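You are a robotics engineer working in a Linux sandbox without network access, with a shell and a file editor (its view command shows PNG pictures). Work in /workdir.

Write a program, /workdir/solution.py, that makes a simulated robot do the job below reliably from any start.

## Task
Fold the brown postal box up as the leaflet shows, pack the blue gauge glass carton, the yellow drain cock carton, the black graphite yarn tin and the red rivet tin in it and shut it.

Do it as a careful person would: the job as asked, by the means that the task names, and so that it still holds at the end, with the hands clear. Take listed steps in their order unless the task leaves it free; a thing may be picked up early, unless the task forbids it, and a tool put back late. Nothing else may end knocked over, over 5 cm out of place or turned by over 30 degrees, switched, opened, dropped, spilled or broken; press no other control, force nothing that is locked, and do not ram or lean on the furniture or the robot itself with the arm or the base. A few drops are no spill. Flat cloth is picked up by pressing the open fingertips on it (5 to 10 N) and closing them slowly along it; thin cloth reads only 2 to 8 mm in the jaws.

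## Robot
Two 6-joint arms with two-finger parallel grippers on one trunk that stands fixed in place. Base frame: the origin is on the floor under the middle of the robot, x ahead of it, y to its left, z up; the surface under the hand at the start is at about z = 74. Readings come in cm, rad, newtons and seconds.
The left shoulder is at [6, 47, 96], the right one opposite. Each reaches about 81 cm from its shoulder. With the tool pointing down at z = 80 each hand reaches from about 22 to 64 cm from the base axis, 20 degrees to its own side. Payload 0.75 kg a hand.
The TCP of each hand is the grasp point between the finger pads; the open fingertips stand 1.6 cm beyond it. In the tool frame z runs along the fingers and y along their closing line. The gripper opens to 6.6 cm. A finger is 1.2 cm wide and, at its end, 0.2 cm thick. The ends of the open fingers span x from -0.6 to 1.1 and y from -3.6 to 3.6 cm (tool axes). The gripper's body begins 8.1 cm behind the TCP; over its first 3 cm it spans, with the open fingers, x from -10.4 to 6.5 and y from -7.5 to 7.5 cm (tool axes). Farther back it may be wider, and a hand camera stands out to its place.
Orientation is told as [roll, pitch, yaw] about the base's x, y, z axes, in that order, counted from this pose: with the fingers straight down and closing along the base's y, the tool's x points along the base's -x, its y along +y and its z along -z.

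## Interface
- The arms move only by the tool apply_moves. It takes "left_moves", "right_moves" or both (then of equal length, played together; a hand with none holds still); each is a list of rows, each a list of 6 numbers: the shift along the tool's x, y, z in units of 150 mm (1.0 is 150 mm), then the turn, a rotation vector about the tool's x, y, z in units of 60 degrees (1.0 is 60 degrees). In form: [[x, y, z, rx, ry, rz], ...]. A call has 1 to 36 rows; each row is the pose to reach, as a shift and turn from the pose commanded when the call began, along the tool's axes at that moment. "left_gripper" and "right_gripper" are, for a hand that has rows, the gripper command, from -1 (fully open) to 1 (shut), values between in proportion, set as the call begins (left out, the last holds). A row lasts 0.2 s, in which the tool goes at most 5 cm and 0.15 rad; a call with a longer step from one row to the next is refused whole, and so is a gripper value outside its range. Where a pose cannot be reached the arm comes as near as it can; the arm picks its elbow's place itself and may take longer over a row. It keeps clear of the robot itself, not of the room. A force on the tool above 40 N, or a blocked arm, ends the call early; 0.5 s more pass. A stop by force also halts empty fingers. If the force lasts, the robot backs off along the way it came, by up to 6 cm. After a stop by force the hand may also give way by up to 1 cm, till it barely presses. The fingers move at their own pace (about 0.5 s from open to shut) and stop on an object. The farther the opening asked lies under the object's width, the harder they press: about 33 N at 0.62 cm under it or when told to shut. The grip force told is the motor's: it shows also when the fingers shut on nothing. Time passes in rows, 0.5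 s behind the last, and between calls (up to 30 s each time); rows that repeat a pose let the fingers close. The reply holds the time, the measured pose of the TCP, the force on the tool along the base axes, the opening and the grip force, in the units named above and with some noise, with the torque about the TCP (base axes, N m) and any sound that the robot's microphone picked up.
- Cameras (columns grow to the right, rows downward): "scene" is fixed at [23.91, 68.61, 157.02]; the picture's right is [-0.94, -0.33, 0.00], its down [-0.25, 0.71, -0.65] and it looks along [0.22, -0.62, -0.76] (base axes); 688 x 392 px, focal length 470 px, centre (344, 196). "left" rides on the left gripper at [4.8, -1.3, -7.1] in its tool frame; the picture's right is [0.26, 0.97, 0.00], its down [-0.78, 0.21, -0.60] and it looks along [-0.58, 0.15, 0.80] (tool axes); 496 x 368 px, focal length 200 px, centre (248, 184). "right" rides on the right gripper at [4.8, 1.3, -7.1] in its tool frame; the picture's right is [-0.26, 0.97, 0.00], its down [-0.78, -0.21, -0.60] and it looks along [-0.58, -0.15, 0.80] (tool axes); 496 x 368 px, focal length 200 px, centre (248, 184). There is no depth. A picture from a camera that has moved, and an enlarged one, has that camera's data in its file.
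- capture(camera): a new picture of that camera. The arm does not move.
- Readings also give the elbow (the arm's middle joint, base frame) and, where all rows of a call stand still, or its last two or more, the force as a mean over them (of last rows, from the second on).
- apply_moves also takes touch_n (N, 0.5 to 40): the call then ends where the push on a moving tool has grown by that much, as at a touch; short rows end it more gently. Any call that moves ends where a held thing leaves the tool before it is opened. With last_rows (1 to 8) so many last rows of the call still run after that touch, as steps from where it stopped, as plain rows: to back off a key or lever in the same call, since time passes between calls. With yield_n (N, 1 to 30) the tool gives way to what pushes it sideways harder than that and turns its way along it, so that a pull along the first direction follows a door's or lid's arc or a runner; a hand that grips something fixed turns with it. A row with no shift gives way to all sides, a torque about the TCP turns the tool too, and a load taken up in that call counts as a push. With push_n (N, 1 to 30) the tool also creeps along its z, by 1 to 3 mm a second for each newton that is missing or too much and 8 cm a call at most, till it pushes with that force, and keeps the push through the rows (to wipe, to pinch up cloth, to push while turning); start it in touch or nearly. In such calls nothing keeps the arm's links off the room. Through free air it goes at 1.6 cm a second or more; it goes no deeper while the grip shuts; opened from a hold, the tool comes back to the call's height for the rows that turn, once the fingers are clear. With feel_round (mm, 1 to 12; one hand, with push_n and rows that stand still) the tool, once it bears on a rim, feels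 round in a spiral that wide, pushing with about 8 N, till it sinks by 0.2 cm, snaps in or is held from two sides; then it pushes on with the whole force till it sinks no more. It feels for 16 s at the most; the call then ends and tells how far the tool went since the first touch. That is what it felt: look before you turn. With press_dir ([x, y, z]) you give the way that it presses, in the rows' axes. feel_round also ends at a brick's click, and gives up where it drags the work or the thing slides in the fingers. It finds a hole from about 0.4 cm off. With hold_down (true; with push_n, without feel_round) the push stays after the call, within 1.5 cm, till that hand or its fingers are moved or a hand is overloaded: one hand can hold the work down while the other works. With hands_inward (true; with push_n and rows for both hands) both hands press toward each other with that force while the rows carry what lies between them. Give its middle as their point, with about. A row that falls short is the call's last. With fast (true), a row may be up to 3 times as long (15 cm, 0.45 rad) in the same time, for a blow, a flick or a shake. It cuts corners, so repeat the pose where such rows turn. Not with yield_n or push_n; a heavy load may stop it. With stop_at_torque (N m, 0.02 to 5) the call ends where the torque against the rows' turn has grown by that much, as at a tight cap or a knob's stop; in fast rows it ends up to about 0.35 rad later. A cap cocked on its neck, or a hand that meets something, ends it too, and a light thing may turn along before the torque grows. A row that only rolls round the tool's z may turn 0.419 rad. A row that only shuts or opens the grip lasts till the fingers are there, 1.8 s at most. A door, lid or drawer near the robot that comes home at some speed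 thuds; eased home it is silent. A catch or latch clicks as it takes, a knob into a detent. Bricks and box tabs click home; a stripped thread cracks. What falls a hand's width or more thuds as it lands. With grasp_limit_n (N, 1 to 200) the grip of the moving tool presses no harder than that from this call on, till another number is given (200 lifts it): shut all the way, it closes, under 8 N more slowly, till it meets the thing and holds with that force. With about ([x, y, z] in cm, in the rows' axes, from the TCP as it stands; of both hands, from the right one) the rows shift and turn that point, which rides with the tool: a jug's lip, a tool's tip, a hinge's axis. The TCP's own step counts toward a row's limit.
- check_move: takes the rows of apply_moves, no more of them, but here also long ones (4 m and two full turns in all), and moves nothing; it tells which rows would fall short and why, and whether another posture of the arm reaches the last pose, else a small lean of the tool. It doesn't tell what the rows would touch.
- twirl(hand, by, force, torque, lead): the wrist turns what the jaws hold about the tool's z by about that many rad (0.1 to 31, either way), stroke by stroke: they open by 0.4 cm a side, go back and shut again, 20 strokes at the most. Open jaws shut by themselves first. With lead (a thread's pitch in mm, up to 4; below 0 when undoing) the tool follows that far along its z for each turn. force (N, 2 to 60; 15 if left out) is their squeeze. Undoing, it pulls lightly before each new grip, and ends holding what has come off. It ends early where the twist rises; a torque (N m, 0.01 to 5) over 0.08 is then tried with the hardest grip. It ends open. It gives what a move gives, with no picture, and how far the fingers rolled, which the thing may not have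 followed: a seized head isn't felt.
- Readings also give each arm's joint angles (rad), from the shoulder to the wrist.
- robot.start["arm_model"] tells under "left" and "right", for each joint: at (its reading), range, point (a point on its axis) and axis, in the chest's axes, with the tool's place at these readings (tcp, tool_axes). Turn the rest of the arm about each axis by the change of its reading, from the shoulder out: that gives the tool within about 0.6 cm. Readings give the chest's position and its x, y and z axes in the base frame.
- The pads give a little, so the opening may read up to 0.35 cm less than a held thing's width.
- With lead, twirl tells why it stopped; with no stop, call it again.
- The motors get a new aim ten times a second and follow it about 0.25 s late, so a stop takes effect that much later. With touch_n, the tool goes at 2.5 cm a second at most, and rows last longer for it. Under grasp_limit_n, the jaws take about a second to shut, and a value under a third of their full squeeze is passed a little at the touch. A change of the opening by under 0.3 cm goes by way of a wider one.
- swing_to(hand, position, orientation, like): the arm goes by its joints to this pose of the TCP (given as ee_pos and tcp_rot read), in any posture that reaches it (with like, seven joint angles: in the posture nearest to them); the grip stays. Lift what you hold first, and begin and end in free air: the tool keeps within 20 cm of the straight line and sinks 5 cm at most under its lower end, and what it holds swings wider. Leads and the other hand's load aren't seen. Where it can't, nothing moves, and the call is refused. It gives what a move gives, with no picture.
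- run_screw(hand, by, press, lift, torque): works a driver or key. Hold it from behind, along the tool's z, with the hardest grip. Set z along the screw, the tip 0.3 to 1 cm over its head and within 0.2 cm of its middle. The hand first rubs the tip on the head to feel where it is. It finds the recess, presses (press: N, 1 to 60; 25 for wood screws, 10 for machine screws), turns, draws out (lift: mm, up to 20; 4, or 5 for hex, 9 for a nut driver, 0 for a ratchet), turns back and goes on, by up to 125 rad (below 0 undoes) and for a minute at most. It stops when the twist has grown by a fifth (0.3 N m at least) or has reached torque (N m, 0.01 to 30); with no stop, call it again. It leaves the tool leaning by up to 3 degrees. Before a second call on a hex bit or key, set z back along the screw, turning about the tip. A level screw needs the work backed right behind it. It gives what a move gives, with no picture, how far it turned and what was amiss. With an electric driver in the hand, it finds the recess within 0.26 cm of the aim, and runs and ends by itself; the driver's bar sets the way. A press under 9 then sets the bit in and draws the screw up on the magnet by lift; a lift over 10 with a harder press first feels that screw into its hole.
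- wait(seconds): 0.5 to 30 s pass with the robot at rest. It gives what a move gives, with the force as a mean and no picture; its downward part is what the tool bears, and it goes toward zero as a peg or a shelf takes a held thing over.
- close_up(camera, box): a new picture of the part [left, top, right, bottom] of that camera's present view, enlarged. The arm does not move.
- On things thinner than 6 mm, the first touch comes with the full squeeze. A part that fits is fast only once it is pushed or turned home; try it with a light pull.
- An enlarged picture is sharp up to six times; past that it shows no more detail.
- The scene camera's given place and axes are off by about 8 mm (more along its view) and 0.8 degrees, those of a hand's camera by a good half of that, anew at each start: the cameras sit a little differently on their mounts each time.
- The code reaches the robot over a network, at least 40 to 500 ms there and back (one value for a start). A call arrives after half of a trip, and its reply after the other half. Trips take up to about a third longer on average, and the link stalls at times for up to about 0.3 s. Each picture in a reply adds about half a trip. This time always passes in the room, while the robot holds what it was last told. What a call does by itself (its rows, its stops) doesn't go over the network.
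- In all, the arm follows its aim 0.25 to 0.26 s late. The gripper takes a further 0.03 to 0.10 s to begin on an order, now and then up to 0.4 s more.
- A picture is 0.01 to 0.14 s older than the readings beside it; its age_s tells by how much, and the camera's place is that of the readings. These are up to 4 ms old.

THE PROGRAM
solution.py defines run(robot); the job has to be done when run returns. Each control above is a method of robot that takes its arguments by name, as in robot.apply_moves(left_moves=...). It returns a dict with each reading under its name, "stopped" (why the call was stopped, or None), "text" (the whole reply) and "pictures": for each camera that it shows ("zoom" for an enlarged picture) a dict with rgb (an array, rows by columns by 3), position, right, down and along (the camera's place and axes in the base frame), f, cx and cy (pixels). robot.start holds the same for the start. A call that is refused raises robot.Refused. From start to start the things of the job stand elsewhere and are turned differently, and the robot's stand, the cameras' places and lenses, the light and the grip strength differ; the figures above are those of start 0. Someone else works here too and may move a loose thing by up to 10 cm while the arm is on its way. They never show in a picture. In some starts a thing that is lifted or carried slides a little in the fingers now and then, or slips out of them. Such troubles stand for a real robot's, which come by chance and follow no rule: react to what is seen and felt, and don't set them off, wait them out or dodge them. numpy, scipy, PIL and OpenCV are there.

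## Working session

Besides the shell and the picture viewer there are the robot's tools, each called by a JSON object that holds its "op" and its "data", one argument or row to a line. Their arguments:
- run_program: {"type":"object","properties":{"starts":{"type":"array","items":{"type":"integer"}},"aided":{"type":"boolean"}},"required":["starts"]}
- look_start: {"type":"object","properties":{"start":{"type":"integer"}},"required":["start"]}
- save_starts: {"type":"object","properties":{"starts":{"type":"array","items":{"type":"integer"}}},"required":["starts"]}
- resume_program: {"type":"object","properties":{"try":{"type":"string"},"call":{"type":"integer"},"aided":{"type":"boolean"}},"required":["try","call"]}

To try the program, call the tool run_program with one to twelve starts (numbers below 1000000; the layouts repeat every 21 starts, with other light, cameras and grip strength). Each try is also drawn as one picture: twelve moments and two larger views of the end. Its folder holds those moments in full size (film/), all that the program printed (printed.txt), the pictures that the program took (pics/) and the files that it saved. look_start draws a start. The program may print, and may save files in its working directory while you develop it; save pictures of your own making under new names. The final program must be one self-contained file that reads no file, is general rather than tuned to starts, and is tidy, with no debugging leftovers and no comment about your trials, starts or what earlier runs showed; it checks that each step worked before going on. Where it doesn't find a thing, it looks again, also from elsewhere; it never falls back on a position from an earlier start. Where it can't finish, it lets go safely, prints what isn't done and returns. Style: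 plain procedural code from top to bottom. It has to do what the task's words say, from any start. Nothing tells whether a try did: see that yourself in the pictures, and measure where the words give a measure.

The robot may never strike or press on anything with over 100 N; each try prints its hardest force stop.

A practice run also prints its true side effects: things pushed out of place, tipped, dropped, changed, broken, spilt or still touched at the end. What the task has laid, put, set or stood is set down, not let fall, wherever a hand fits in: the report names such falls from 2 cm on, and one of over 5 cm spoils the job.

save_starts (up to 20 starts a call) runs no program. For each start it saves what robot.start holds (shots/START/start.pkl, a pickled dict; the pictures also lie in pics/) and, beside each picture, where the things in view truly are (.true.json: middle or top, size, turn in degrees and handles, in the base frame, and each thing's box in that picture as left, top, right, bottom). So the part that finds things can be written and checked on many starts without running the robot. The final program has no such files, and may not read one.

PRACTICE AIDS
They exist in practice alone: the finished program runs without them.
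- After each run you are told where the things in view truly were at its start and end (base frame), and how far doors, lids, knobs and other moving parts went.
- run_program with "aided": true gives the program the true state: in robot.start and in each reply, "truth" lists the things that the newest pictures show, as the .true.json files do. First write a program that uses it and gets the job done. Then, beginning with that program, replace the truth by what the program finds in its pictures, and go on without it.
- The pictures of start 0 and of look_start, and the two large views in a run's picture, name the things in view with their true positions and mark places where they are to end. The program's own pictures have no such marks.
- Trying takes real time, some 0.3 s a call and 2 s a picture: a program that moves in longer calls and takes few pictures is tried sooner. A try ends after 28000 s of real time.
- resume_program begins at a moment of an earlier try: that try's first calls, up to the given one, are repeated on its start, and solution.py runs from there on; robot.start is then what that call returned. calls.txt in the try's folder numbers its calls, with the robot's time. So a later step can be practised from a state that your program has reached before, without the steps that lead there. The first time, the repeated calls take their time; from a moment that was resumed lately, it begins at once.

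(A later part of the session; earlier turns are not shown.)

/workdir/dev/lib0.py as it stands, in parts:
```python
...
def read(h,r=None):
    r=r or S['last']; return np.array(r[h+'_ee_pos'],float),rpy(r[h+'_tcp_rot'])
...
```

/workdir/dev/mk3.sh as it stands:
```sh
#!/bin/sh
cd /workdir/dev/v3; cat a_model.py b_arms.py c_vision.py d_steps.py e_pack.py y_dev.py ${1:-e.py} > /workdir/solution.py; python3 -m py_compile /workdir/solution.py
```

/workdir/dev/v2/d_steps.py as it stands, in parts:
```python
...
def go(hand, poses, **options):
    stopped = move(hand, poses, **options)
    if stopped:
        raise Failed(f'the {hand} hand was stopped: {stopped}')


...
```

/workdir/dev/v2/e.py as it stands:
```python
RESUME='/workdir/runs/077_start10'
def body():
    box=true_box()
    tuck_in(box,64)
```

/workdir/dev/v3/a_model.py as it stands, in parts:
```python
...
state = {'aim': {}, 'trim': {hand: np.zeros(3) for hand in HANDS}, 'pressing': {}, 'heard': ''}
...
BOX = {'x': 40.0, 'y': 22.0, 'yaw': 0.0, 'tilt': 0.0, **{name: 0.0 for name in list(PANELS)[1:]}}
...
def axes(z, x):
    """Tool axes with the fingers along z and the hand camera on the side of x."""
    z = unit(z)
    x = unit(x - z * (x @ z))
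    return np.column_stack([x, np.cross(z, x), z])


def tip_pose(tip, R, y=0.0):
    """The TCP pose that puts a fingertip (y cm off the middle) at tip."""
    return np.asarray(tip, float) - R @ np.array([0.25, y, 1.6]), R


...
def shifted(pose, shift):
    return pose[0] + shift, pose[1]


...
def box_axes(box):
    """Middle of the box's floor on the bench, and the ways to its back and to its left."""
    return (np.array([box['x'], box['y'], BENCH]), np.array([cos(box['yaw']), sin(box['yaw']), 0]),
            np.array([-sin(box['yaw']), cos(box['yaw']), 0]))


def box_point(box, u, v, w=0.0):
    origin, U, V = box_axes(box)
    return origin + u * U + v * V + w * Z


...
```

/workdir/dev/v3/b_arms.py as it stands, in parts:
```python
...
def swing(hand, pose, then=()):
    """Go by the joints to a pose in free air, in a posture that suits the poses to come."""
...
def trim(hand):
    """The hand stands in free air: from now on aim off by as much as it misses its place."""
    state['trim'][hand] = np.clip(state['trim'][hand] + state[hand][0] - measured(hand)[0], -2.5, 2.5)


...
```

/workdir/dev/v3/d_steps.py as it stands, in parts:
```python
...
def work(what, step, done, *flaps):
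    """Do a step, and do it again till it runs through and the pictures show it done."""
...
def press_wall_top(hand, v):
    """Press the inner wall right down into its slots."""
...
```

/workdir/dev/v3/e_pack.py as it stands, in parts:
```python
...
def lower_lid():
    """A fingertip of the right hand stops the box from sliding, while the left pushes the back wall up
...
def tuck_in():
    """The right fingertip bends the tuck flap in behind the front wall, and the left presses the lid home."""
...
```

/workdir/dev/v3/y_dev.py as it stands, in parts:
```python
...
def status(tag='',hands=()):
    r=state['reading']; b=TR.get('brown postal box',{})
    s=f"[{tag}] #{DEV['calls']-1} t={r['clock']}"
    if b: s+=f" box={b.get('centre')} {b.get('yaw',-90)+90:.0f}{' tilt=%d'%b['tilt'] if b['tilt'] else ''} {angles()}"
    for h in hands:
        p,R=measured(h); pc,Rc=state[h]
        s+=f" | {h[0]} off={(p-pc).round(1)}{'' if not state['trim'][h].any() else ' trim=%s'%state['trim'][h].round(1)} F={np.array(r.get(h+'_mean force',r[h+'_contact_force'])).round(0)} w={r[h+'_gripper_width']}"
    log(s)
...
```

```bash
cd /workdir; cat dev/v3/d_steps.py
```

```text
# ---------------------------------------------------------------- finding the box

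def begin(robot):
    start = robot.start
    state.update(robot=robot, chest=np.array(start['chest position'], float),
                 arms={hand: {key: np.array(value, float) for key, value in start['arm_model'][hand].items()}
                       for hand in HANDS},
                 errors={camera: np.zeros(len(spread)) for camera, spread in ERROR_SPREAD.items()})
    note(start)
    for hand in HANDS:
        take_up(hand)


def view_from(hand, target, azimuth, lean, camera, distance):
    """Look at the target with the fingers leaning toward azimuth, or as near to that as the arm reaches."""
    toward = unit((target - SHOULDER[hand]) * [1, 1, 0])
    for share in np.arange(0, 1.01, 0.1):
        R = axes((1 - share) * leaning(level(azimuth), lean) + share * leaning(toward, 50), level(camera))
        pose = target - R @ (distance * unit([-0.35, 0, 1]) + [4.8, 0, -7.1]), R
        if posture_for(hand, [shifted(pose, 2 * toward)])[1] and pose[0][2] > BENCH + 12:
            swing(hand, pose)
            note(state['robot'].wait(seconds=0.5))
            return [look(hand)]
    return []


def calibrate():
    """Find the flat blank and look at it from many sides, to learn how far arms and cameras are off."""
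    for _ in range(3):
        park('left')
        park('right')
        state['scene'] = first = look('scene')
        box = refine(search_place(BOX, [first], 18, 60), [first])[0]
        views = [first]
        for way in ((-90, 48, 180, 32), (0, 35, 180, 32), (0, 35, 90, 32), (-90, 15, 90, 32),
                    (90, 30, 180, 30), (180, 15, 180, 34), (-90, 30, -110, 32), (0, 0, 180, 38)):
            views += view_from('left', box_point(box, 4, 0), *way)
        park('left')
        for way in ((90, 50, -90, 36), (90, 45, 180, 34), (60, 20, 180, 36), (90, 25, -20, 36),
                    (120, 25, -90, 36), (20, 40, -130, 34)):
            views += view_from('right', box_point(box, 2, -6), *way)
        park('right')
        views.append(look('scene'))
        if agreement(box, views[-1:]) > 0.8 * agreement(box, [first]):
            box, counts = fit_errors(box, views)
            log('calibrated', angles(box), counts)  #DEV
            good = [view['camera'] for view, count in zip(views, counts) if count > 20]
            if min(good.count(hand) for hand in HANDS) >= 4:
                return BOX.update(box)
    raise Failed('the blank was not found')


def box_surroundings():
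    return np.vstack([edges_of(BOX, Z)[0] + 5 * way for way in (X, -X, Y, -Y)])


def locate(*flaps):
    """Look where the box is and how these flaps stand; if it is not where it should be, search wider."""
    _, U, V = box_axes(BOX)
    camera = V if BOX['yaw'] > 45 else -V
    views = view_from('left', box_point(BOX, 3, 0) + 4 * camera, 0, 0, np.degrees(np.arctan2(camera[1], camera[0])), 42)
    views.append(look_closely(box_surroundings()))
    for distance, degrees in ((3.75, 10), (15, 50)):
        box = fit_box(views, flaps, distance, degrees)
        share = agreement(box, views) / sum(len(silhouette(box, view)[0]) for view in views)
        dev_located(box, views, flaps, share)  #DEV
        if share > 0.3:
            return BOX.update(box)
        park('left')
        views.append(look('scene'))
        if opening('right') > 1.5 or state['right'][0][2] > BENCH + 15:
            views += view_from('right', box_point(BOX, 0, 0), 90, 40, -90, 45)
            park('right')
    raise Failed('the box was not found')


def work(what, step, done, *flaps):
    """Do a step, and do it again till it runs through and the pictures show it done."""
    for _ in range(4):
        dev_checkpoint(what)  #DEV
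        try:
            step()
            locate(*flaps)
            if done():
                return
        except (Failed, state['robot'].Refused) as trouble:
            print(f'Trying again to {what}: {trouble}')
            log('FAILED', trouble)  #DEV
            clear_hands()
            BOX['tilt'] = 0.0
            locate(*flaps)
    raise Failed(f'could not {what}')


def stands_at(place):
    return np.hypot(BOX['x'] - place['x'], BOX['y'] - place['y']) < 2.0 and abs(BOX['yaw'] - place['yaw']) < 7


# ---------------------------------------------------------------- sides and ears

FLAT_PLACE = {'x': 37.0, 'y': 31.0, 'yaw': 0.0}


def hold_pose(u):
    """The right hand's pose with its fingertips on the flat right side, and how far it has to lean."""
    tip = box_point(BOX, u, -12.8, CARD)
    way = unit((tip - SHOULDER['right']) * [1, 1, 0])
    lean = lean_for('right', tip, way, least=30)
    return tip_pose(tip, axes(leaning(way, lean), -way)), lean


def hold_down(u):
    """The right hand presses the right side onto the bench, and goes on pressing."""
    pose = hold_pose(u)[0]
    swing('right', shifted(pose, 10 * Z))
    go('right', shifted(pose, 2 * Z), step=2, width=0, hold=1)
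    go('right', shifted(state['right'], pose[0] - measured('right')[0]), step=1.0, hold=1)
    bear_down('right', 20, 7, hold_down=True)
    status('hold', ['right'])  #DEV
    locate('left side')
    if np.abs(in_box(fingertip('right')) - (u, -12.8)).max() > 2.2:
        raise Failed('the right hand has missed the right side')


def edge_pose(u, v, w, skew):
    """The left hand's pose, open and lying low, with its lower fingertip at this place by the left side."""
    _, U, V = box_axes(moved(BOX, (0, 0), skew))
    return tip_pose(box_point(BOX, u, v, w), axes(leaning(-V, 61), -U), 3.3)


def prising_place():
    """Where along the sides both arms have room to work, and how far askew the left hand has to come."""
    def awkwardness(choice):
        p, R = edge_pose(choice[0], 16.5, 0, choice[1])
        cramped = max(0, 25 - np.linalg.norm(p - 20 * R[:, 2] - SHOULDER['left'])) + max(0, 28 - p[0])
        return cramped + max(0, hold_pose(choice[0])[1] - 35) / 4 - choice[1] / 10 + abs(choice[0]) / 20

    return min(((u, skew) for u in range(-5, 6) for skew in range(-30, 1, 5)), key=awkwardness)


def prise_up(u, skew):
    """With the right side held down, a fingertip pushes against the blank's left edge, lifts it by friction
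    and bends the left side, so that its edge stays off the bench."""
    _, U, V = box_axes(BOX)
    start = edge_pose(u, 16.4, 0.3, skew)
    swing('left', shifted(start, 8 * Z))
    go('left', shifted(start, 0.5 * Z), step=1.5, hold=1, width=6.6)
    move('left', shifted(start, -0.9 * Z), step=0.1, touch_n=3)
    move('left', shifted(state['left'], 0.1 * Z - (in_box(fingertip('left', 3.3))[1] - 14.4) * V), step=0.3)
    push('left', -V, 7, 3)
    edge = fingertip('left', 3.3)
    status(f"poke v={in_box(edge)[1]:.2f} z={edge[2] - BENCH:.2f}", ['left'])  #DEV
    hinge, shift, aim = edge - 25.1 * V, measured('left')[0] - state['left'][0], state['aim']['left']
    touching = state['left'] = shifted(state['left'], shift)
    aim['command'] = shifted(aim['command'], shift)

    def lifted(angle, inward):
        return swung(shifted(touching, -inward * V), hinge, U, angle)

    move('left', [lifted(angle, angle / 30) for angle in np.r_[1:6, 7:32:2]], hold=1)
    status('lifted', ['left'])  #DEV
    path = [lifted(angle, inward) for angle, inward in ((26, 0.2), (21, -0.6), (16, -1.4), (11, -2.4))]
    move('left', path + [shifted(path[-1], 5 * V + 3 * Z)], step=2)


def pinch_pose(box, name, angle, lift, camera, depth=2.8):
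    """The hand's pose with a flap between the jaws at this angle, the fingertips depth cm from its crease
    and the crease lift cm above its place."""
    point, out, normal, axis = crease(box, name)
    way = cos(angle) * out + sin(angle) * normal
    return tip_pose(point + lift * Z + depth * way, axes(-way, axis * np.sign(axis @ camera)))


def holds_card(hand):
    return 0.1 < opening(hand) < 1.3


def take(hand, grasp, what, then=(), width=3.2):
    """Come along the fingers to the grasp and pinch the card there."""
    back = -grasp[1][:, 2]
    swing(hand, shifted(grasp, 9 * back), [grasp, *then])
    go(hand, [shifted(grasp, 4 * back), grasp], step=1.3, width=width, hold=1)
    go(hand, grasp, width=0, hold=3)
    if not holds_card(hand):
        status('not taken', [hand])  #DEV
        raise Failed(f'the {what} is not in the jaws')


def raised(box, tilt, angle, lift, u=0.0, skew=0.0):
    """The left hand's pose at the left side when the floor is tilted about its right crease."""
    _, U, V = box_axes(box)
    p, R = pinch_pose(moved(box, 20.3 * (cos(tilt) - 1) * V + u * U), 'left side', angle, 20.3 * sin(tilt) + lift, -U)
    return swung((p, R), p + R[:, 2], R[:, 1], -skew)


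def ways_to(place):
    """The box at even steps on its way to this place."""
    count = int(abs(place['yaw'] - BOX['yaw']) / 15) + 2
    return [with_values(BOX, place, values) for values in np.linspace([BOX[key] for key in place], list(place.values()), count)]


def lift_left_side():
    """Prise the left side up, slip a finger under it, and draw the blank by it to where there is room."""
    u, skew = prising_place()
    log('  prising', u, skew)  #DEV
    if BOX['left side'] < 30:
        hold_down(u)
        prise_up(u, skew)
        locate('left side')
        if BOX['left side'] < 5:
            prise_up(u, skew)
        path = [edge_pose(u, v, w, skew) for v, w in ((16.3, 0.85), (13.6, 0.85), (12.6, 1.6), (11.9, 2.4))]
        swing('left', shifted(path[0], 7 * Z))
        go('left', path[0], step=1.5, hold=1, width=6.6)
        go('left', path[1:], step=0.6, hold=1)
        go('left', raised(BOX, 11, 29, 0.3, u, skew), step=0.5, hold=3, width=0)
        status('pinched', ['left'])  #DEV
        if not holds_card('left'):
            raise Failed('the left side is not in the jaws')
        let_go('right', 12)
        park('right')
    else:
        take('left', raised(BOX, 0, BOX['left side'], 0.3, u, skew), 'left side', width=4.0)
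    path = [raised(box, 0, 85, 0.4, u, skew) for box in ways_to(FLAT_PLACE)]
    BOX.update(FLAT_PLACE, **{'left side': 50.0})
    go('left', path + [raised(BOX, 0, 100, 0.3, u, skew)], step=1.5, angle=0.09, hold=1)
    status('carried', ['left'])  #DEV
    go('left', raised(BOX, 0, 62, 0.3, u, skew), hold=1)
    release('left', 4.5)


def crease_right_side():
    """While the right hand holds the right side flat, the left one raises the blank by the other side."""
    hold_down(-5)
    bear_down('right', 12, 3, hold_down=True)
    start = BOX['left side']
    take('left', raised(BOX, 0, start, 0.3), 'left side', width=4.0)
    BOX['right side'] = 26.0
    go('left', [raised(BOX, tilt, max(start, tilt + 10), -0.2) for tilt in (12, 25, 35, 45, 55, 65, 72)], step=2, hold=1)
    status('raised', HANDS)  #DEV
    go('left', [raised(BOX, tilt, 80, 0) for tilt in (55, 40, 25)], step=2.5)
    let_go('right', 16)
    park('right')
    go('left', raised(BOX, 0, 80, 0.8), step=1)


def fold_side(name):
    """Pinch a side, fold it over as far as the gripper's body allows, and let it spring back."""
    if BOX['right side'] < 14:
        crease_right_side()
        name, start = 'left side', 80
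    else:
        start = max(40, BOX[name])
        path = [pinch_pose(BOX, name, angle, 0.3, -X) for angle in (start, 90, 147)]
        take('left', path[0], name, path, 4.0)
    BOX[name] = 75.0
    go('left', [pinch_pose(BOX, name, angle, 0.2, -X) for angle in steps(start, 147, 7)], hold=3)
    status(name, ['left'])  #DEV
    go('left', [pinch_pose(BOX, name, angle, 0.2, -X) for angle in steps(147, 98, 7)], hold=1)
    release('left', 4.5, 8)


def ear_pose(name, angle, side=None):
    """The hand's pose with an ear between the jaws, the fingers coming down along its crease."""
    point, flat, normal, axis = crease({**BOX, PANELS[name][0]: side} if side else BOX, name)
    up, way = axis * np.sign(axis[2]), cos(angle) * flat + sin(angle) * normal
    return tip_pose(point + 3.6 * way + 0.9 * up, axes(-up, way))


def fold_ear(name, strokes):
    """Roll an ear about its crease. That leans outward meanwhile, so the bench keeps the box from turning along."""
    path = [ear_pose(name, angle, 72) for angle in steps(BOX[name], 160, 6.5)]
    take('left', ear_pose(name, BOX[name]), name, path)
    BOX[name] = 80.0 + 4 * strokes
    go('left', path, hold=5)
    for _ in range(strokes - 1):
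        go('left', [ear_pose(name, angle, 72) for angle in np.r_[steps(160, 95, 6.5), steps(95, 160, 6.5)]], hold=5)
    status(name, ['left'])  #DEV
    go('left', [ear_pose(name, 135, 74), ear_pose(name, 112, 82)], hold=1)
    release('left', 4.5)


# ---------------------------------------------------------------- the front wall

TURNED_PLACE = {'x': 40.0, 'y': 27.0, 'yaw': 90.0}


def left_hold(box, angle, lift=0.0):
    """The left hand's pose with the left side between the jaws, its body slanting toward the box's back."""
    U = box_axes(box)[1]
    point, out, normal, _ = crease(box, 'left side')
    up = cos(angle) * out + sin(angle) * normal
    return tip_pose(point + 3 * U + 1.8 * up + lift * Z, axes(-cos(22) * up - sin(22) * U, -U))


def carry_box(place):
    """The left hand takes the box by its left side and slides it to this place."""
    angle = BOX['left side']
    path = [left_hold(box, angle + 4, 0.3) for box in ways_to(place)]
    take('left', left_hold(BOX, angle), 'left side', path)
    BOX.update(place)
    go('left', path + [left_hold(BOX, angle + 4)], step=1.3, angle=0.07, hold=1)
    status('carried', ['left'])  #DEV


def turn_box():
    carry_box(TURNED_PLACE)
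    release('left', 2.5)


def tip_forward():
    """Tip the box forward by an ear: the bench bends the front wall up."""
    name, V = 'left front ear', box_axes(BOX)[2]
    grasp = shifted(ear_pose(name, 88, 86), -0.1 * Z)
    path = [swung(grasp, crease(BOX, 'front wall')[0] + 0.2 * Z, V, -angle) for angle in np.linspace(0, 46, 7)]
    take('left', shifted(ear_pose(name, BOX[name]), -0.4 * Z), name, path)
    BOX['front wall'] = 19.0
    go('left', path, step=2.5, angle=0.09, hold=2)
    status('tipped', ['left'])  #DEV
    go('left', path[-2::-1], step=2.5, hold=1)
    release('left', 2.5)


def pusher(tip, lean, width=0.0, slant=0):
    """The right hand's pose with the back of its far fingertip at tip, leaning as little as it can."""
    _, U, V = box_axes(BOX)
    lean = lean_for('right', tip - width / 2 * U + 21.6 * sin(slant) * V, U, least=lean, reach=57.2)
    R = axes(leaning(U, lean) * cos(slant) - sin(slant) * V, V)
    return tip_pose(tip, R, np.sign(R[:, 1] @ U) * (width / 2 + 0.2))


def at(u, w):
    """The place where the right hand works on the front wall."""
    return box_point(BOX, u, 5.5, w)


def hold_box(angles):
    """The left hand presses the box onto the bench. Look where that, with its flaps at these angles, stands."""
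    bear_down('left', 14, 5, hold_down=True)
    status('held', HANDS)  #DEV
    views = [look('left'), look_closely(box_surroundings())]
    box = refine(search_place({**BOX, **angles}, views, 3, 7.5), views)[0]
    dev_located(box, views, (), 0)  #DEV
    BOX.update({key: box[key] for key in ('x', 'y', 'yaw')})


def raise_front_wall():
    """A finger of the right hand lifts the front wall, and the left hand draws the box up against it."""
    carry_box({'x': 41.0, 'y': 24.0, 'yaw': 90.0})
    swing('right', pusher(at(-18.9, 10), 12), [pusher(at(-8, 4), 14)])
    go('right', pusher(at(-18.9, 4), 12), step=1.5, width=0, hold=1)
    trim('right')
    go('right', [pusher(at(u, w), 12) for u, w in ((-18.9, 1.7), (-17.7, 1.7))], step=0.6, hold=1)
    go('right', [pusher(at(u, w), 12) for u, w in ((-17.0, 2.6), (-16.0, 4.1), (-14.7, 5.8))], step=0.6, hold=1)
    status('up', HANDS)  #DEV
    go('right', pusher(at(-14.0, 6.6), 12, 5.8), width=5.8, step=1.5, hold=2)
    BOX['y'] -= 9
    go('left', left_hold(BOX, 78), step=0.8, other=pusher(at(-9.0, 7.5), 10, 5.8), hold=1)
    status('dragged', HANDS)  #DEV
    BOX['x'] -= 3.5
    go('left', left_hold(BOX, 92), angle=0.06, other=pusher(at(-8.6, 7.8), 10, 5.8), hold=1)
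    hold_box({'left side': 91.0, 'front wall': 78.0, 'wall top': 8.0, 'inner wall': 7.0})


def roll_inner_wall():
    """The far finger rolls the inner wall over the ears, and both fingers come down astride the front wall."""
    def on_inner_wall(angles, far):
        return on_panel(with_values(BOX, ('front wall', 'wall top', 'inner wall'), angles), 'inner wall', -13.14 - far, 5.5, -CARD / 2)

    trim('right')
    go('right', [pusher(on_inner_wall(angles, 3.6), 10, 5.8) for angles in ((88, 15, 10), (90, 30, 20))], step=0.6, hold=1)
    status('bent', HANDS)  #DEV
    go('right', [pusher(on_inner_wall(angles, 3.5), 14, 5.8) for angles in ((90, 44, 34), (90, 54, 42))], step=0.6, hold=1)
    status('over', HANDS)  #DEV
    for u, w, lean, width, slant in ((-3.6, 4.0, 12, 4.9, 0), (-4.1, 3.3, 6, 4.3, 4), (-3.9, 2.4, 0, 4.6, 12),
                                     (-4.6, 1.2, 0, 4.0, 12)):
        shove('right', pusher(at(u, w), lean, width, slant), width=width, step=0.6, hold=1)
        status(f'down {w}', HANDS)  #DEV


def squeeze_front_wall():
    """The jaws squeeze both walls together while the left hand tips the box, so that they press low on
    the inner wall. Then they drag it down till its tabs click into the floor."""
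    _, U, V = box_axes(BOX)

    def astride(tilt, u, w, **options):
        tip = on_panel({**BOX, 'tilt': tilt * 0.7}, 'base', u, 5.5, w)
        held = swung(left_hold(BOX, 91, 0.4), box_point(BOX, -7.8, 0), V, -tilt)
        shove('right', pusher(tip, 0, 0, 12), width=0, step=0.6, hold=4, other=swung(held, held[0], V, tilt / 2), **options)
        status(f'astride {u} {tilt}', HANDS)  #DEV

    state['heard'] = ''
    shove('right', pusher(at(-7.0, 0.9), 0, 0, 12), width=0, hold=4)
    status('squeezed', HANDS)  #DEV
    astride(12, -7.0, 0.3, grasp_limit_n=13)
    astride(25, -7.1, 0.0)
    astride(25, -7.3, 0.3, grasp_limit_n=200)
    astride(12, -7.2, 0.8)
    for squeeze in (15, 13, 11):
        if 'click' not in state['heard']:
            push('right', unit(-Z - 0.35 * U), 12, 6, width=0, grasp_limit_n=squeeze)
            status('seated', HANDS)  #DEV
    move('right', state['right'], width=2.5, hold=3, grasp_limit_n=200)
    let_go('right', 10)
    move('left', left_hold(BOX, 90), hold=1)


WALL_FOLDED = {'front wall': 90.0, 'wall top': 80.0, 'inner wall': 100.0, 'left side': 89.0, 'right side': 89.0,
               'left front ear': 90.0, 'right front ear': 90.0}


def press_wall_top(hand, v):
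    """Press the inner wall right down into its slots."""
    U, tip = box_axes(BOX)[1], box_point(BOX, -6.85, v, 5.2)
    pose = tip_pose(tip, axes(leaning(U, lean_for(hand, tip, U) if hand == 'right' else -6), -U))
    swing(hand, shifted(pose, 7 * Z))
    go(hand, shifted(pose, 1.5 * Z), step=1.5, width=0, hold=1)
    trim(hand)
    go(hand, shifted(pose, 0.2 * Z), hold=1)
    bear_down(hand, 20, 9)
    status('pressed', [hand])  #DEV
    let_go(hand, 12)


def fold_front_wall():
    raise_front_wall()
    roll_inner_wall()
    squeeze_front_wall()
    hold_box(WALL_FOLDED)
    for _ in range(3):
        press_wall_top('right', 5.5)
        if 'click' in state['heard']:
            break
        take('right', pusher(at(-7.2, 1.4), 0, 0, 12), 'front wall', width=3.0)
        status('pinched', ['right'])  #DEV
        release('right', 3.0)
    BOX.update(WALL_FOLDED)
    release('left', 2.2)
    park('right')


# ---------------------------------------------------------------- back wall, wings and tuck flap

PACKING_PLACE = {'x': 38.5, 'y': 15.5, 'yaw': 90.0}


def front_grasp(box):
    """The right hand's pose with the finished front wall between its jaws."""
    _, V, up = panel_frames(box)['base'][0].T
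    return tip_pose(on_panel(box, 'base', -7.33, 4, 1.6), axes(-cos(12) * up - sin(12) * V, V))


def hold_front_wall():
    """The right hand holds the box by its front wall, tipped forward a little, as its reach demands."""
    if BOX['tilt'] == 0 or not holds_card('right'):
        tilt = max(12, lean_for('right', box_point(BOX, -7.33, 8.5, 1.6), box_axes(BOX)[1]) + 2)
        take('right', front_grasp({**BOX, 'tilt': tilt}), 'front wall', width=4.5)
        BOX.update(PACKING_PLACE, tilt=11.0)
        go('right', front_grasp({**BOX, 'tilt': 12}), step=1, hold=1)


def raise_back_wall():
    """The right hand tips the box forward, so that the left gets under the lid and pushes the back wall up."""
    hold_front_wall()
    _, U, V = box_axes(BOX)

    def behind(radius, angle, tilt, lean=60):
        tip = on_panel({**BOX, 'tilt': tilt, 'back wall': angle, 'lid': 0}, 'lid', 7.66 + radius, 3, -0.3)
        return tip_pose(tip, axes(leaning(-U, lean), V))

    go('right', front_grasp({**BOX, 'tilt': 20}), hold=1)
    under = behind(17, -15, 20)
    swing('left', shifted(under, 11 * U + 20 * Z), [under, behind(7, 95, 12, 50)])
    go('left', [shifted(under, 11 * U + 3 * Z), shifted(under, 8 * U), under], step=3, width=0)
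    BOX['back wall'] = 39.0
    go('left', [behind(17, angle, 20) for angle in (0, 15, 30, 40)], step=2.5)
    go('left', behind(13, 62, 12), step=2, other=front_grasp({**BOX, 'tilt': 12}))
    status('rising', HANDS)  #DEV
    go('left', [behind(radius, angle, 12, 55) for radius, angle in ((10, 74), (7.5, 86), (6.5, 100))], step=1.2, hold=2)
    status('upright', HANDS)  #DEV
    path = [behind(radius, angle, 12) for radius, angle in ((12, 70), (17, 50), (21, 35), (28, 30))]
    go('left', path + [shifted(path[-1], 10 * Z)], step=2.5)


def wing_pose(name, angle):
    """The hand's pose with a wing's front end between the jaws, the fingers slanting from along its crease."""
    point, flat, normal, _ = crease(BOX, name)
    ahead, way = panel_frames(BOX)['lid'][0][:, 0], cos(angle) * flat + sin(angle) * normal
    slant = np.interp(angle, [20, 100], [0, 25])
    return point + 3.5 * ahead + 2.8 * way, axes(-cos(slant) * ahead - sin(slant) * way, way)


def fold_wing(name):
    hold_front_wall()
    path = [wing_pose(name, angle) for angle in steps(BOX[name], 165, 7)]
    take('left', wing_pose(name, BOX[name]), name, path, 6.0)
    BOX.update({name: 87.0, 'tuck flap': -4.0})
    go('left', path, hold=3)
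    go('left', [wing_pose(name, angle) for angle in np.r_[steps(165, 100, 7), steps(100, 165, 7)]], hold=3)
    status(name, HANDS)  #DEV
    go('left', [wing_pose(name, angle) for angle in steps(165, 92, 7)], hold=1)
    release('left', 3.5, 8)


def fold_tuck_flap():
    """Pinch the tuck flap and fold it over, lowering the lid meanwhile to keep clear of the right hand."""
    hold_front_wall()
    V, start = box_axes(BOX)[2], BOX['tuck flap']

    def pinch(angle, level_till):
        back_wall = np.interp(angle, [level_till, 122], [BOX['back wall'], 24])
        return pinch_pose({**BOX, 'back wall': back_wall, 'lid': -4}, 'tuck flap', angle, 0, V, 1.8)

    path = [pinch(angle, 50) for angle in steps(start, 122, 7)]
    take('left', pinch_pose(BOX, 'tuck flap', start, 0, V, 1.8), 'tuck flap', path, 6.0)
    BOX['tuck flap'] = 64.0
    go('left', path, hold=3)
    status('tuck', HANDS)  #DEV
    go('left', [pinch(angle, 85) for angle in steps(122, 85, 7)], hold=1)
    release('left', 5)
    move('right', front_grasp({**BOX, 'tilt': 7}), hold=1)
    release('right', 3, 12)
    park('right')
    BOX.update({'tilt': 0.0, 'back wall': 34.0})


def fold_box():
    sides = 'left side', 'right side'
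    work('lift the left side', lift_left_side, lambda: BOX['left side'] > 35 and stands_at(FLAT_PLACE), 'left side')
    for name in sides:
        work(f'fold the {name}', lambda: fold_side(name), lambda: BOX[name] > 66, *sides)
    for name, strokes in (('left front ear', 1), ('right front ear', 1), ('left back ear', 3), ('right back ear', 3)):
        work(f'fold the {name}', lambda: fold_ear(name, strokes), lambda: BOX[name] > 60, name, *sides)
    work('turn the box', turn_box, lambda: stands_at(TURNED_PLACE), *sides)
    work('crease the front wall', tip_forward, lambda: BOX['front wall'] > 12, 'front wall', *sides)
    work('fold the front wall', fold_front_wall, lambda: BOX['front wall'] > 80, 'front wall', *sides)
    work('raise the back wall', raise_back_wall, lambda: BOX['back wall'] > 26, 'back wall')
    for name in ('left lid wing', 'right lid wing'):
        work(f'fold the {name}', lambda: fold_wing(name), lambda: BOX[name] > 65, 'back wall', name, 'tuck flap')
    work('fold the tuck flap', fold_tuck_flap, lambda: BOX['tuck flap'] > 45, 'back wall', 'tuck flap')
```

```bash
cd /workdir; cat dev/v3/e_pack.py; cat dev/last.sh
```

```text
# ---------------------------------------------------------------- packing

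def see_item(name, view, near, distance):
    """Find an item about near, and what it stands on: the box's floor, the bench or the board."""
    score, point, yaw = match_item(name, view, near, distance)
    bench = from_above(view, view['bench'], point, ITEMS[name][0] / 2 + 1).mean()
    height = BENCH + CARD if np.all(np.abs(in_box(point)) < (7, 10)) else BENCH if bench > 0.4 else BOARD
    if height != near[2]:
        score, point, yaw = match_item(name, view, np.array([*point[:2], height]), 2)
    dev_item(name, view, score, point, yaw)  #DEV
    return (point, yaw) if score > (0.25 if view['camera'] in HANDS else 0.15) else None


def search_item(name):
    """Look for an item all over the work place: from the scene camera, then from both hands."""
    middle = np.array([38.0, -2.0, BOARD])
    for camera, y in (('scene', 0), ('right', -12), ('left', 16), ('right', -26), ('left', 32)):
        park('left')
        park('right')
        if camera == 'scene':
            views = [look_closely(middle + 24 * np.array([X, -X, Y, -Y]))]
        else:
            views = view_from(camera, np.array([38.0, y, BOARD]), 0, 0, -90, 36)
        for view in views:
            found = see_item(name, view, np.array([38.0, y - 2, BOARD]), 22)
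            if found:
                return found
    raise Failed(f'the {name} was not found')


def item_axes(hand, name, point, yaw):
    """The hand's axes for taking an item across its width, and how far it has to lean to reach it."""
    toward = unit((point - SHOULDER[hand]) * [1, 1, 0])
    way = level(yaw) * np.sign(level(yaw) @ toward) if 'carton' in name else toward
    lean = lean_for(hand, point + 0.3 * Z, way, reach=55.5)
    return axes(leaning(way, lean), -way), lean


def item_pose(point, R, height=0.0):
    """The pose in which the pads' ends are on the sides of an item that stands so high above point."""
    return point + (1.2 + height) * Z - R @ [0.25, 0, 0.8], R


def pick(hand, name, point, yaw):
    """Hover over an item, follow it by the hand's camera and take it. Returns where it was, or None."""
    width = ITEMS[name][1]
    R = item_axes(hand, name, point, yaw)[0]
    swing(hand, item_pose(point, R, 13), [item_pose(point, R)])
    go(hand, state[hand], width=6.6, hold=3)
    found = see_item(name, look(hand), point, 12)
    for _ in range(3):
        if not found or item_axes(hand, name, *found)[1] > 30:
            return None
        point, yaw = found
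        R = item_axes(hand, name, point, yaw)[0]
        go(hand, [item_pose(point, R, 13), item_pose(point, R, 6)], step=2.5, hold=2)
        found = see_item(name, look(hand), point, 12)
        if found and np.linalg.norm(found[0] - point) < 1.5:
            break
    else:
        return None
    point = found[0]
    go(hand, item_pose(point, R, 2.8), step=1.5, hold=1, width=min(6.6, width + 2.2))
    trim(hand)
    go(hand, item_pose(point, R), step=1, hold=1)
    go(hand, state[hand], width=0, hold=6, grasp_limit_n=16)
    status(f'picked {name}', [hand])  #DEV
    if not width - 0.6 < opening(hand) < width + 0.4:
        raise Failed(f'the {name} is not in the jaws')
    return point


def put(hand, name, start, goal, way):
    """Carry the held item from start to goal, its length along way, and set it down."""
    R0 = state[hand][1]
    heading = -unit(R0[:, 0] * [1, 1, 0])
    R = turn(Z, np.degrees(np.arctan2(np.cross(heading, way)[2], heading @ way))) @ R0
    height = BENCH + 6.6 if hand == 'left' else BOARD + 3.2
    go(hand, [item_pose(start, R0, height - start[2]), item_pose(goal, R, height - goal[2])], step=2.2, hold=1)
    if opening(hand) < ITEMS[name][1] - 0.8:
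        raise Failed(f'the {name} has slipped')
    trim(hand)
    go(hand, item_pose(goal, R, 1.2), step=1.5)
    move(hand, item_pose(goal, R, -0.1), step=0.5, hold=2)
    status(f'put {name}', [hand])  #DEV
    move(hand, state[hand], width=ITEMS[name][1] + 1.3, hold=4, grasp_limit_n=200)
    go(hand, shifted(state[hand], 13 * Z), step=2.5, hold=2)


def pack_item(name, found, spot):
    """The left hand lays an item in the box. One beyond its reach the right hand first moves to spot."""
    for _ in range(8):
        try:
            point, yaw = found or search_item(name)
            if point[2] < BOARD and np.all(np.abs(in_box(point) - ITEMS[name][2:]) < 1.2):
                return
            hand = 'left' if item_axes('left', name, point, yaw)[1] < 25 else 'right'
            park(OTHER[hand])
            if hand == 'left':
                locate('back wall')
                goal, way = box_point(BOX, *ITEMS[name][2:], CARD), -box_axes(BOX)[1]
            else:
                goal, way = spot, unit((SHOULDER['left'] - spot) * [1, 1, 0])
            start, found = pick(hand, name, point, yaw), None
            if start is not None:
                put(hand, name, start, goal, way)
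                found = see_item(name, look(hand), goal, 6)
        except (Failed, state['robot'].Refused) as trouble:
            print(f'Trying again to pack the {name}: {trouble}')
            log('FAILED', trouble)  #DEV
            found = None
            clear_hands()
    raise Failed(f'could not pack the {name}')


def pack():
    places = {name: search_item(name) for name in ITEMS}
    names = sorted(ITEMS, key=lambda name: np.linalg.norm(places[name][0] - SHOULDER['left']))
    for name in names:
        dev_checkpoint(name)  #DEV
        pack_item(name, places[name], places[names[0]][0])


# ---------------------------------------------------------------- shutting the lid

def cradle(back_wall, lid, far=4.6):
    """The left hand's pose with one fingertip so far up the lid and the other behind the back wall."""
    _, U, V = box_axes(BOX)
    bent = {**BOX, 'back wall': back_wall, 'lid': lid}
    upper = on_panel(bent, 'lid', 12.47 + far, 0, -CARD / 2)
    across = upper - on_panel(bent, 'back wall', 11.07, 0, -CARD / 2)
    R = axes(leaning(-U, min(58, np.degrees(np.arctan2(across[2], -across @ U)))), V)
    return tip_pose(upper, R, np.sign(R[2, 1]) * 2.4)


def lower_lid():
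    """A fingertip of the right hand stops the box from sliding, while the left pushes the back wall up
    and brings the lid down till its wings are inside the sides."""
    _, U, V = box_axes(BOX)
    stop = tip_pose(box_point(BOX, -8.0, 2, 2.5), axes(leaning(U, 48), V))
    swing('right', shifted(stop, -4 * U + 8 * Z))
    go('right', [shifted(stop, -2 * U), stop], step=1.5, width=0, hold=1)
    start, lid = BOX['back wall'], BOX['lid']
    under = cradle(start - 12, lid, 13)
    swing('left', shifted(under, 9 * U + 20 * Z), [under, cradle(90, 40), cradle(90, 90)])
    go('left', [shifted(under, 9 * U + 3 * Z), shifted(under, 4 * U), under], step=3, width=4.6)
    BOX.update({'back wall': 55.0, 'lid': 35.0})
    go('left', [cradle(max(start, angle), lid, far) for angle, far in ((40, 12), (58, 10), (72, 7.7), (84, 5.7))], step=1.5)
    go('left', [cradle(92, max(lid, angle)) for angle in (15, 30, 40, 50, 60, 68)], step=0.6, angle=0.07, hold=1)
    status('lowered', HANDS)  #DEV


def tuck_in():
    """The right fingertip bends the tuck flap in behind the front wall, and the left presses the lid home."""
    U = box_axes(BOX)[1]

    def on_tuck(lid, angle, far):
        tip = on_panel({**BOX, 'back wall': 90, 'lid': lid, 'tuck flap': angle}, 'tuck flap', 26.72 + far, 2, -0.25)
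        return tip_pose(tip, state['right'][1])

    first = on_tuck(69, BOX['tuck flap'], 2.8)
    go('right', [shifted(state['right'], -2.5 * U), shifted(first, -2.5 * U + 0.5 * Z)], step=1.5, hold=1)
    go('right', [on_tuck(69, angle, 2.8) for angle in steps(BOX['tuck flap'] - 10, 108, 10)], step=0.5, hold=1)
    status('pushed', HANDS)  #DEV
    go('right', on_tuck(79, 108, 1.9), step=0.5, other=cradle(91, 81), hold=1)
    status('entered', HANDS)  #DEV
    go('right', shifted(state['right'], -3 * U + 2 * Z), other=cradle(91, 86), step=1.5, hold=1)
    go('left', cradle(91, 92), step=0.5, hold=3)
    status('home', HANDS)  #DEV
    go('left', shifted(state['left'], 3 * U + 12 * Z), step=1.5)
    go('right', shifted(state['right'], -4 * U + 8 * Z))
    park('right')
    BOX.update({'back wall': 90.0, 'lid': 90.0, 'tuck flap': 90.0})


def shut_lid():
    lower_lid()
    tuck_in()


def shut():
    locate('back wall')
    work('shut the lid', shut_lid, lambda: BOX['lid'] > 86, 'lid', 'back wall', 'tuck flap')


def run(robot):
    begin(robot)
    stages = [('fold the box', fold_box), ('pack the four things', pack), ('shut the box', shut)]
    try:
        calibrate()
        while stages:
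            stages[0][1]()
            stages.pop(0)
    except (Failed, robot.Refused) as trouble:
        print(f"Stopped: {trouble}. Not done: {', '.join(what for what, _ in stages)}.")
    clear_hands()
#!/bin/sh
cd /workdir; for d in $(ls -d runs/* | tail -${1:-1}); do echo "== $d"; cat $d/log.txt; done
```

```bash
cd /workdir/dev/v3; : > e.py; python3 - <<'E'
import re
s=open('d_steps.py').read()
s=s.replace("""    work('fold the tuck flap', fold_tuck_flap, lambda: BOX['tuck flap'] > 45, 'back wall', 'tuck flap')""",
"""    work('fold the tuck flap', fold_tuck_flap, lambda: BOX['tuck flap'] > 45, 'back wall', 'tuck flap')
    work('press the front wall home', lambda: press_wall_top('left', 0), lambda: BOX['front wall'] > 80, 'front wall', 'back wall')""")
s=s.replace("""    work('fold the front wall', fold_front_wall, lambda: BOX['front wall'] > 80, 'front wall', *sides)""",
"""    work('fold the front wall', fold_front_wall, lambda: BOX['front wall'] > 80 and 'click' in state['heard'], 'front wall', *sides)""")
open('d_steps.py','w').write(s)
s=open('e_pack.py').read()
s=s.replace("""def shut_lid():
    lower_lid()
    tuck_in()
""","""def press_lid():
    \"\"\"Press the lid's front edge down till it is level with the walls.\"\"\"
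    pose = tip_pose(box_point(BOX, -5.0, 0, 4.7), axes(-Z, -box_axes(BOX)[1]))
    swing('left', shifted(pose, 9 * Z))
    go('left', shifted(pose, 2.5 * Z), step=1.5, width=0, hold=1)
    trim('left')
    go('left', pose, step=0.5, hold=3)
    status('lid pressed', ['left'])  #DEV
    go('left', shifted(pose, 10 * Z))


def shut_lid():
    lower_lid()
    tuck_in()
    press_lid()
""")
open('e_pack.py','w').write(s)
E
sh ../mk3.sh
```

```text
(no output)
```

{"op": "run_program", "data": {
  "starts": [11,2],
  "aided": true
}}

```text
start 11: the program ran to its end; ended at 402 s after 213 calls; force stops 0; side effects: none; picture: runs/087_start11/film.png
truly, at the start (base frame, cm): brown postal box middle [34.5, 17.5, 74.1], turned -56.0 degrees; blue gauge glass carton middle [42.0, -7.9, 76.0], turned -88.0 degrees; brown postal box inside top [34.7, 17.5, 74.3], turned -56.0 degrees; yellow drain cock carton middle [30.3, -8.0, 76.0], turned -88.0 degrees; black graphite yarn tin middle [42.4, -17.1, 75.9], turned -88.0 degrees; red rivet tin middle [30.7, -17.2, 75.9], turned -88.0 degrees; brown postal box front wall middle [26.2, 11.8, 74.1], turned to -0.0 degrees (shut 90.0, open 0.0); brown postal box right side middle [41.5, 7.0, 74.1], turned to 0.0 degrees (shut 90.0, open 0.0); brown postal box wall top middle [23.9, 10.3, 74.1], turned to -0.0 degrees (shut 90.0, open 0.0); brown postal box right front ear middle [33.1, 1.3, 74.1], turned to -0.0 degrees (shut 90.0, open 0.0); brown postal box inner wall middle [21.7, 8.8, 74.1], turned to -0.0 degrees (shut 90.0, open 0.0); brown postal box back wall middle [42.9, 23.1, 74.1], turned to -0.0 degrees (shut 90.0, open 0.0); brown postal box right back ear middle [49.8, 12.7,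 74.1], turned to 0.0 degrees (shut 90.0, open 0.0); brown postal box left side middle [27.5, 27.9, 74.1], turned to 0.0 degrees (shut 90.0, open 0.0); brown postal box left front ear middle [19.0, 22.1, 74.1], turned to -0.0 degrees (shut 90.0, open 0.0); order board middle [36.0, -11.9, 74.5], turned -88.0 degrees
truly, at the end (base frame, cm): brown postal box middle [35.5, 15.9, 74.2], turned -67.0 degrees; blue gauge glass carton middle [42.0, -7.9, 76.0], turned -88.0 degrees; brown postal box inside top [35.6, 16.0, 74.3], turned -67.0 degrees; yellow drain cock carton middle [30.3, -8.0, 76.0], turned -88.0 degrees; black graphite yarn tin middle [42.4, -17.1, 75.9], turned -88.0 degrees; red rivet tin middle [30.7, -17.2, 75.9], turned -88.0 degrees; order board middle [36.0, -11.9, 74.5], turned -88.0 degrees; brown postal box left front ear middle [21.1, 23.4, 74.2], turned to -0.1 degrees (shut 90.0, open 0.0); brown postal box left side middle [30.5, 27.5, 74.2], turned to -0.1 degrees (shut 90.0, open 0.0); brown postal box left back ear middle [39.7, 31.4, 74.2], turned to 0.0 degrees (shut 90.0, open 0.0); brown postal box right front ear middle [31.1, 0.3, 74.2], turned to 0.2 degrees (shut 90.0, open 0.0); brown postal box front wall middle [26.2, 11.9, 74.2], turned to 0.4 degrees (shut 90.0, open 0.0); brown postal box wall top middle [23.7, 10.8, 74.2], turned to -0.4 degrees (shut 90.0, open 0.0); brown postal box inner wall middle [21.2, 9.8, 74.2], turned to -0.4 degrees (shut 90.0, open 0.0); brown postal box back wall middle [44.7, 19.9, 74.2], turned to -0.0 degrees (shut 90.0, open 0.0); brown postal box right side middle [40.5, 4.4, 74.2], turned to 0.0 degrees (shut 90.0, open 0.0)
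truly, parts that move: brown postal box front wall turns from 90 (shut) to 0 (open) degrees: -0 at the start, -0 to 0.4 on the way, 0.4 at the end; brown postal box right side turns from 90 (shut) to 0 (open) degrees: 0 at the start, -0.1 to 0.1 on the way, 0 at the end; brown postal box wall top turns from 90 (shut) to 0 (open) degrees: -0 at the start, -0.6 to -0 on the way, -0.4 at the end; brown postal box right front ear turns from 90 (shut) to 0 (open) degrees: -0 at the start, -0 to 0.2 on the way, 0.2 at the end; brown postal box inner wall turns from 90 (shut) to 0 (open) degrees: -0 at the start, -0.4 to -0 on the way, -0.4 at the end; brown postal box back wall turns from 90 (shut) to 0 (open) degrees: -0 at the start, -0 to 0.2 on the way, -0 at the end; brown postal box right back ear turns from 90 (shut) to 0 (open) degrees: 0 at the start, 0 to 1 on the way, 1 at the end; brown postal box left side turns from 90 (shut) to 0 (open) degrees: 0 at the start, -0.3 to 0.7 on the way, -0.1 at the end
Trying again to lift the left side: the left side is not in the jaws
Trying again to lift the left side: the left side is not in the jaws
Trying again to lift the left side: the left side is not in the jaws
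Trying again to lift the left side: the left side is not in the jaws
Stopped: could not lift the left side. Not done: fold the box, pack the four things, shut the box.

start 2: the program ran to its end; ended at 406 s after 221 calls; force stops 0; side effects: none; picture: runs/087_start2/film.png
truly, at the start (base frame, cm): brown postal box middle [43.5, 25.7, 74.1], turned -75.0 degrees; blue gauge glass carton middle [44.3, -0.8, 76.0], turned -92.0 degrees; brown postal box inside top [43.7, 25.8, 74.3], turned -75.0 degrees; yellow drain cock carton middle [32.6, 0.0, 76.0], turned -92.0 degrees; black graphite yarn tin middle [44.0, -10.0, 75.9], turned -92.0 degrees; red rivet tin middle [32.3, -9.2, 75.9], turned -92.0 degrees; brown postal box left side middle [40.2, 37.8, 74.1], turned to 0.0 degrees (shut 90.0, open 0.0); brown postal box back wall middle [53.2, 28.4, 74.1], turned to -0.0 degrees (shut 90.0, open 0.0); brown postal box left back ear middle [49.9, 40.5, 74.1], turned to 0.0 degrees (shut 90.0, open 0.0); brown postal box front wall middle [33.8, 23.0, 74.1], turned to -0.0 degrees (shut 90.0, open 0.0); brown postal box left front ear middle [30.3, 35.1, 74.1], turned to -0.0 degrees (shut 90.0, open 0.0); order board middle [38.0, -4.4, 74.5], turned -92.0 degrees; brown postal box wall top middle [31.2, 22.3, 74.1], turned to -0.0 degrees (shut 90.0, open 0.0); brown postal box right side middle [46.9, 13.6, 74.1], turned to 0.0 degrees (shut 90.0, open 0.0); brown postal box inner wall middle [28.6, 21.6, 74.1], turned to -0.0 degrees (shut 90.0, open 0.0); brown postal box lid middle [62.5, 30.9, 74.1], turned to 0.0 degrees (shut 90.0, open 0.0)
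truly, at the end (base frame, cm): brown postal box middle [40.9, 27.2, 74.1], turned 2.0 degrees; blue gauge glass carton middle [44.3, -0.8, 76.0], turned -92.0 degrees; brown postal box inside top [40.9, 27.4, 74.3], turned 2.0 degrees; yellow drain cock carton middle [32.6, 0.0, 76.0], turned -92.0 degrees; black graphite yarn tin middle [44.0, -10.0, 75.9], turned -92.0 degrees; red rivet tin middle [32.3, -9.2, 75.9], turned -92.0 degrees; brown postal box left side middle [30.2, 26.9, 76.5], turned to 75.8 degrees (shut 90.0, open 0.0); brown postal box left back ear middle [32.6, 34.3, 77.1], turned to 91.2 degrees (shut 90.0, open 0.0); brown postal box left front ear middle [33.3, 19.4, 77.2], turned to 83.9 degrees (shut 90.0, open 0.0); order board middle [38.0, -4.4, 74.5], turned -92.0 degrees; brown postal box left lid wing middle [28.8, 46.8, 74.2], turned to 0.3 degrees (shut 90.0, open 0.0); brown postal box back wall middle [40.6, 37.3, 74.1], turned to -0.0 degrees (shut 90.0, open 0.0); red club t-shirt middle [54.9, -53.9, 74.2], its own corners (two of the hem, then the upper outer ends) [[31.4, -75.1, 74.2], [26.9, -38.9, 74.3], [64.2, -25.1, 74.3], [70.8, -79.6, 74.3]], the middle of its top edge [77.1, -51.1, 74.2], 100% lying open; brown postal box front wall middle [41.2, 17.3, 74.9], turned to 17.5 degrees (shut 90.0, open 0.0); brown postal box wall top middle [41.3, 14.7, 75.7], turned to 1.3 degrees (shut 90.0, open 0.0); brown postal box right back ear middle [48.8, 34.8, 77.1], turned to 89.3 degrees (shut 90.0, open 0.0)
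truly, parts that move: brown postal box left side turns from 90 (shut) to 0 (open) degrees: 0 at the start, 0 to 141 on the way, 75.8 at the end; brown postal box back wall turns from 90 (shut) to 0 (open) degrees: -0 at the start, -1.4 to 12.5 on the way, -0 at the end; brown postal box left back ear turns from 90 (shut) to 0 (open) degrees: 0 at the start, -8.4 to 157.7 on the way, 91.2 at the end; brown postal box front wall turns from 90 (shut) to 0 (open) degrees: -0 at the start, -0 to 40.7 on the way, 17.5 at the end; brown postal box left front ear turns from 90 (shut) to 0 (open) degrees: -0 at the start, -8.4 to 155.7 on the way, 83.9 at the end; brown postal box wall top turns from 90 (shut) to 0 (open) degrees: -0 at the start, -0 to 2.1 on the way, 1.3 at the end; brown postal box right side turns from 90 (shut) to 0 (open) degrees: 0 at the start, -0.2 to 140.9 on the way, 75.7 at the end; brown postal box inner wall turns from 90 (shut) to 0 (open) degrees: -0 at the start, -0 to 1.2 on the way, 1.2 at the end
Trying again to crease the front wall: the box was not found
Stopped: the box was not found. Not done: fold the box, pack the four things, shut the box.
```

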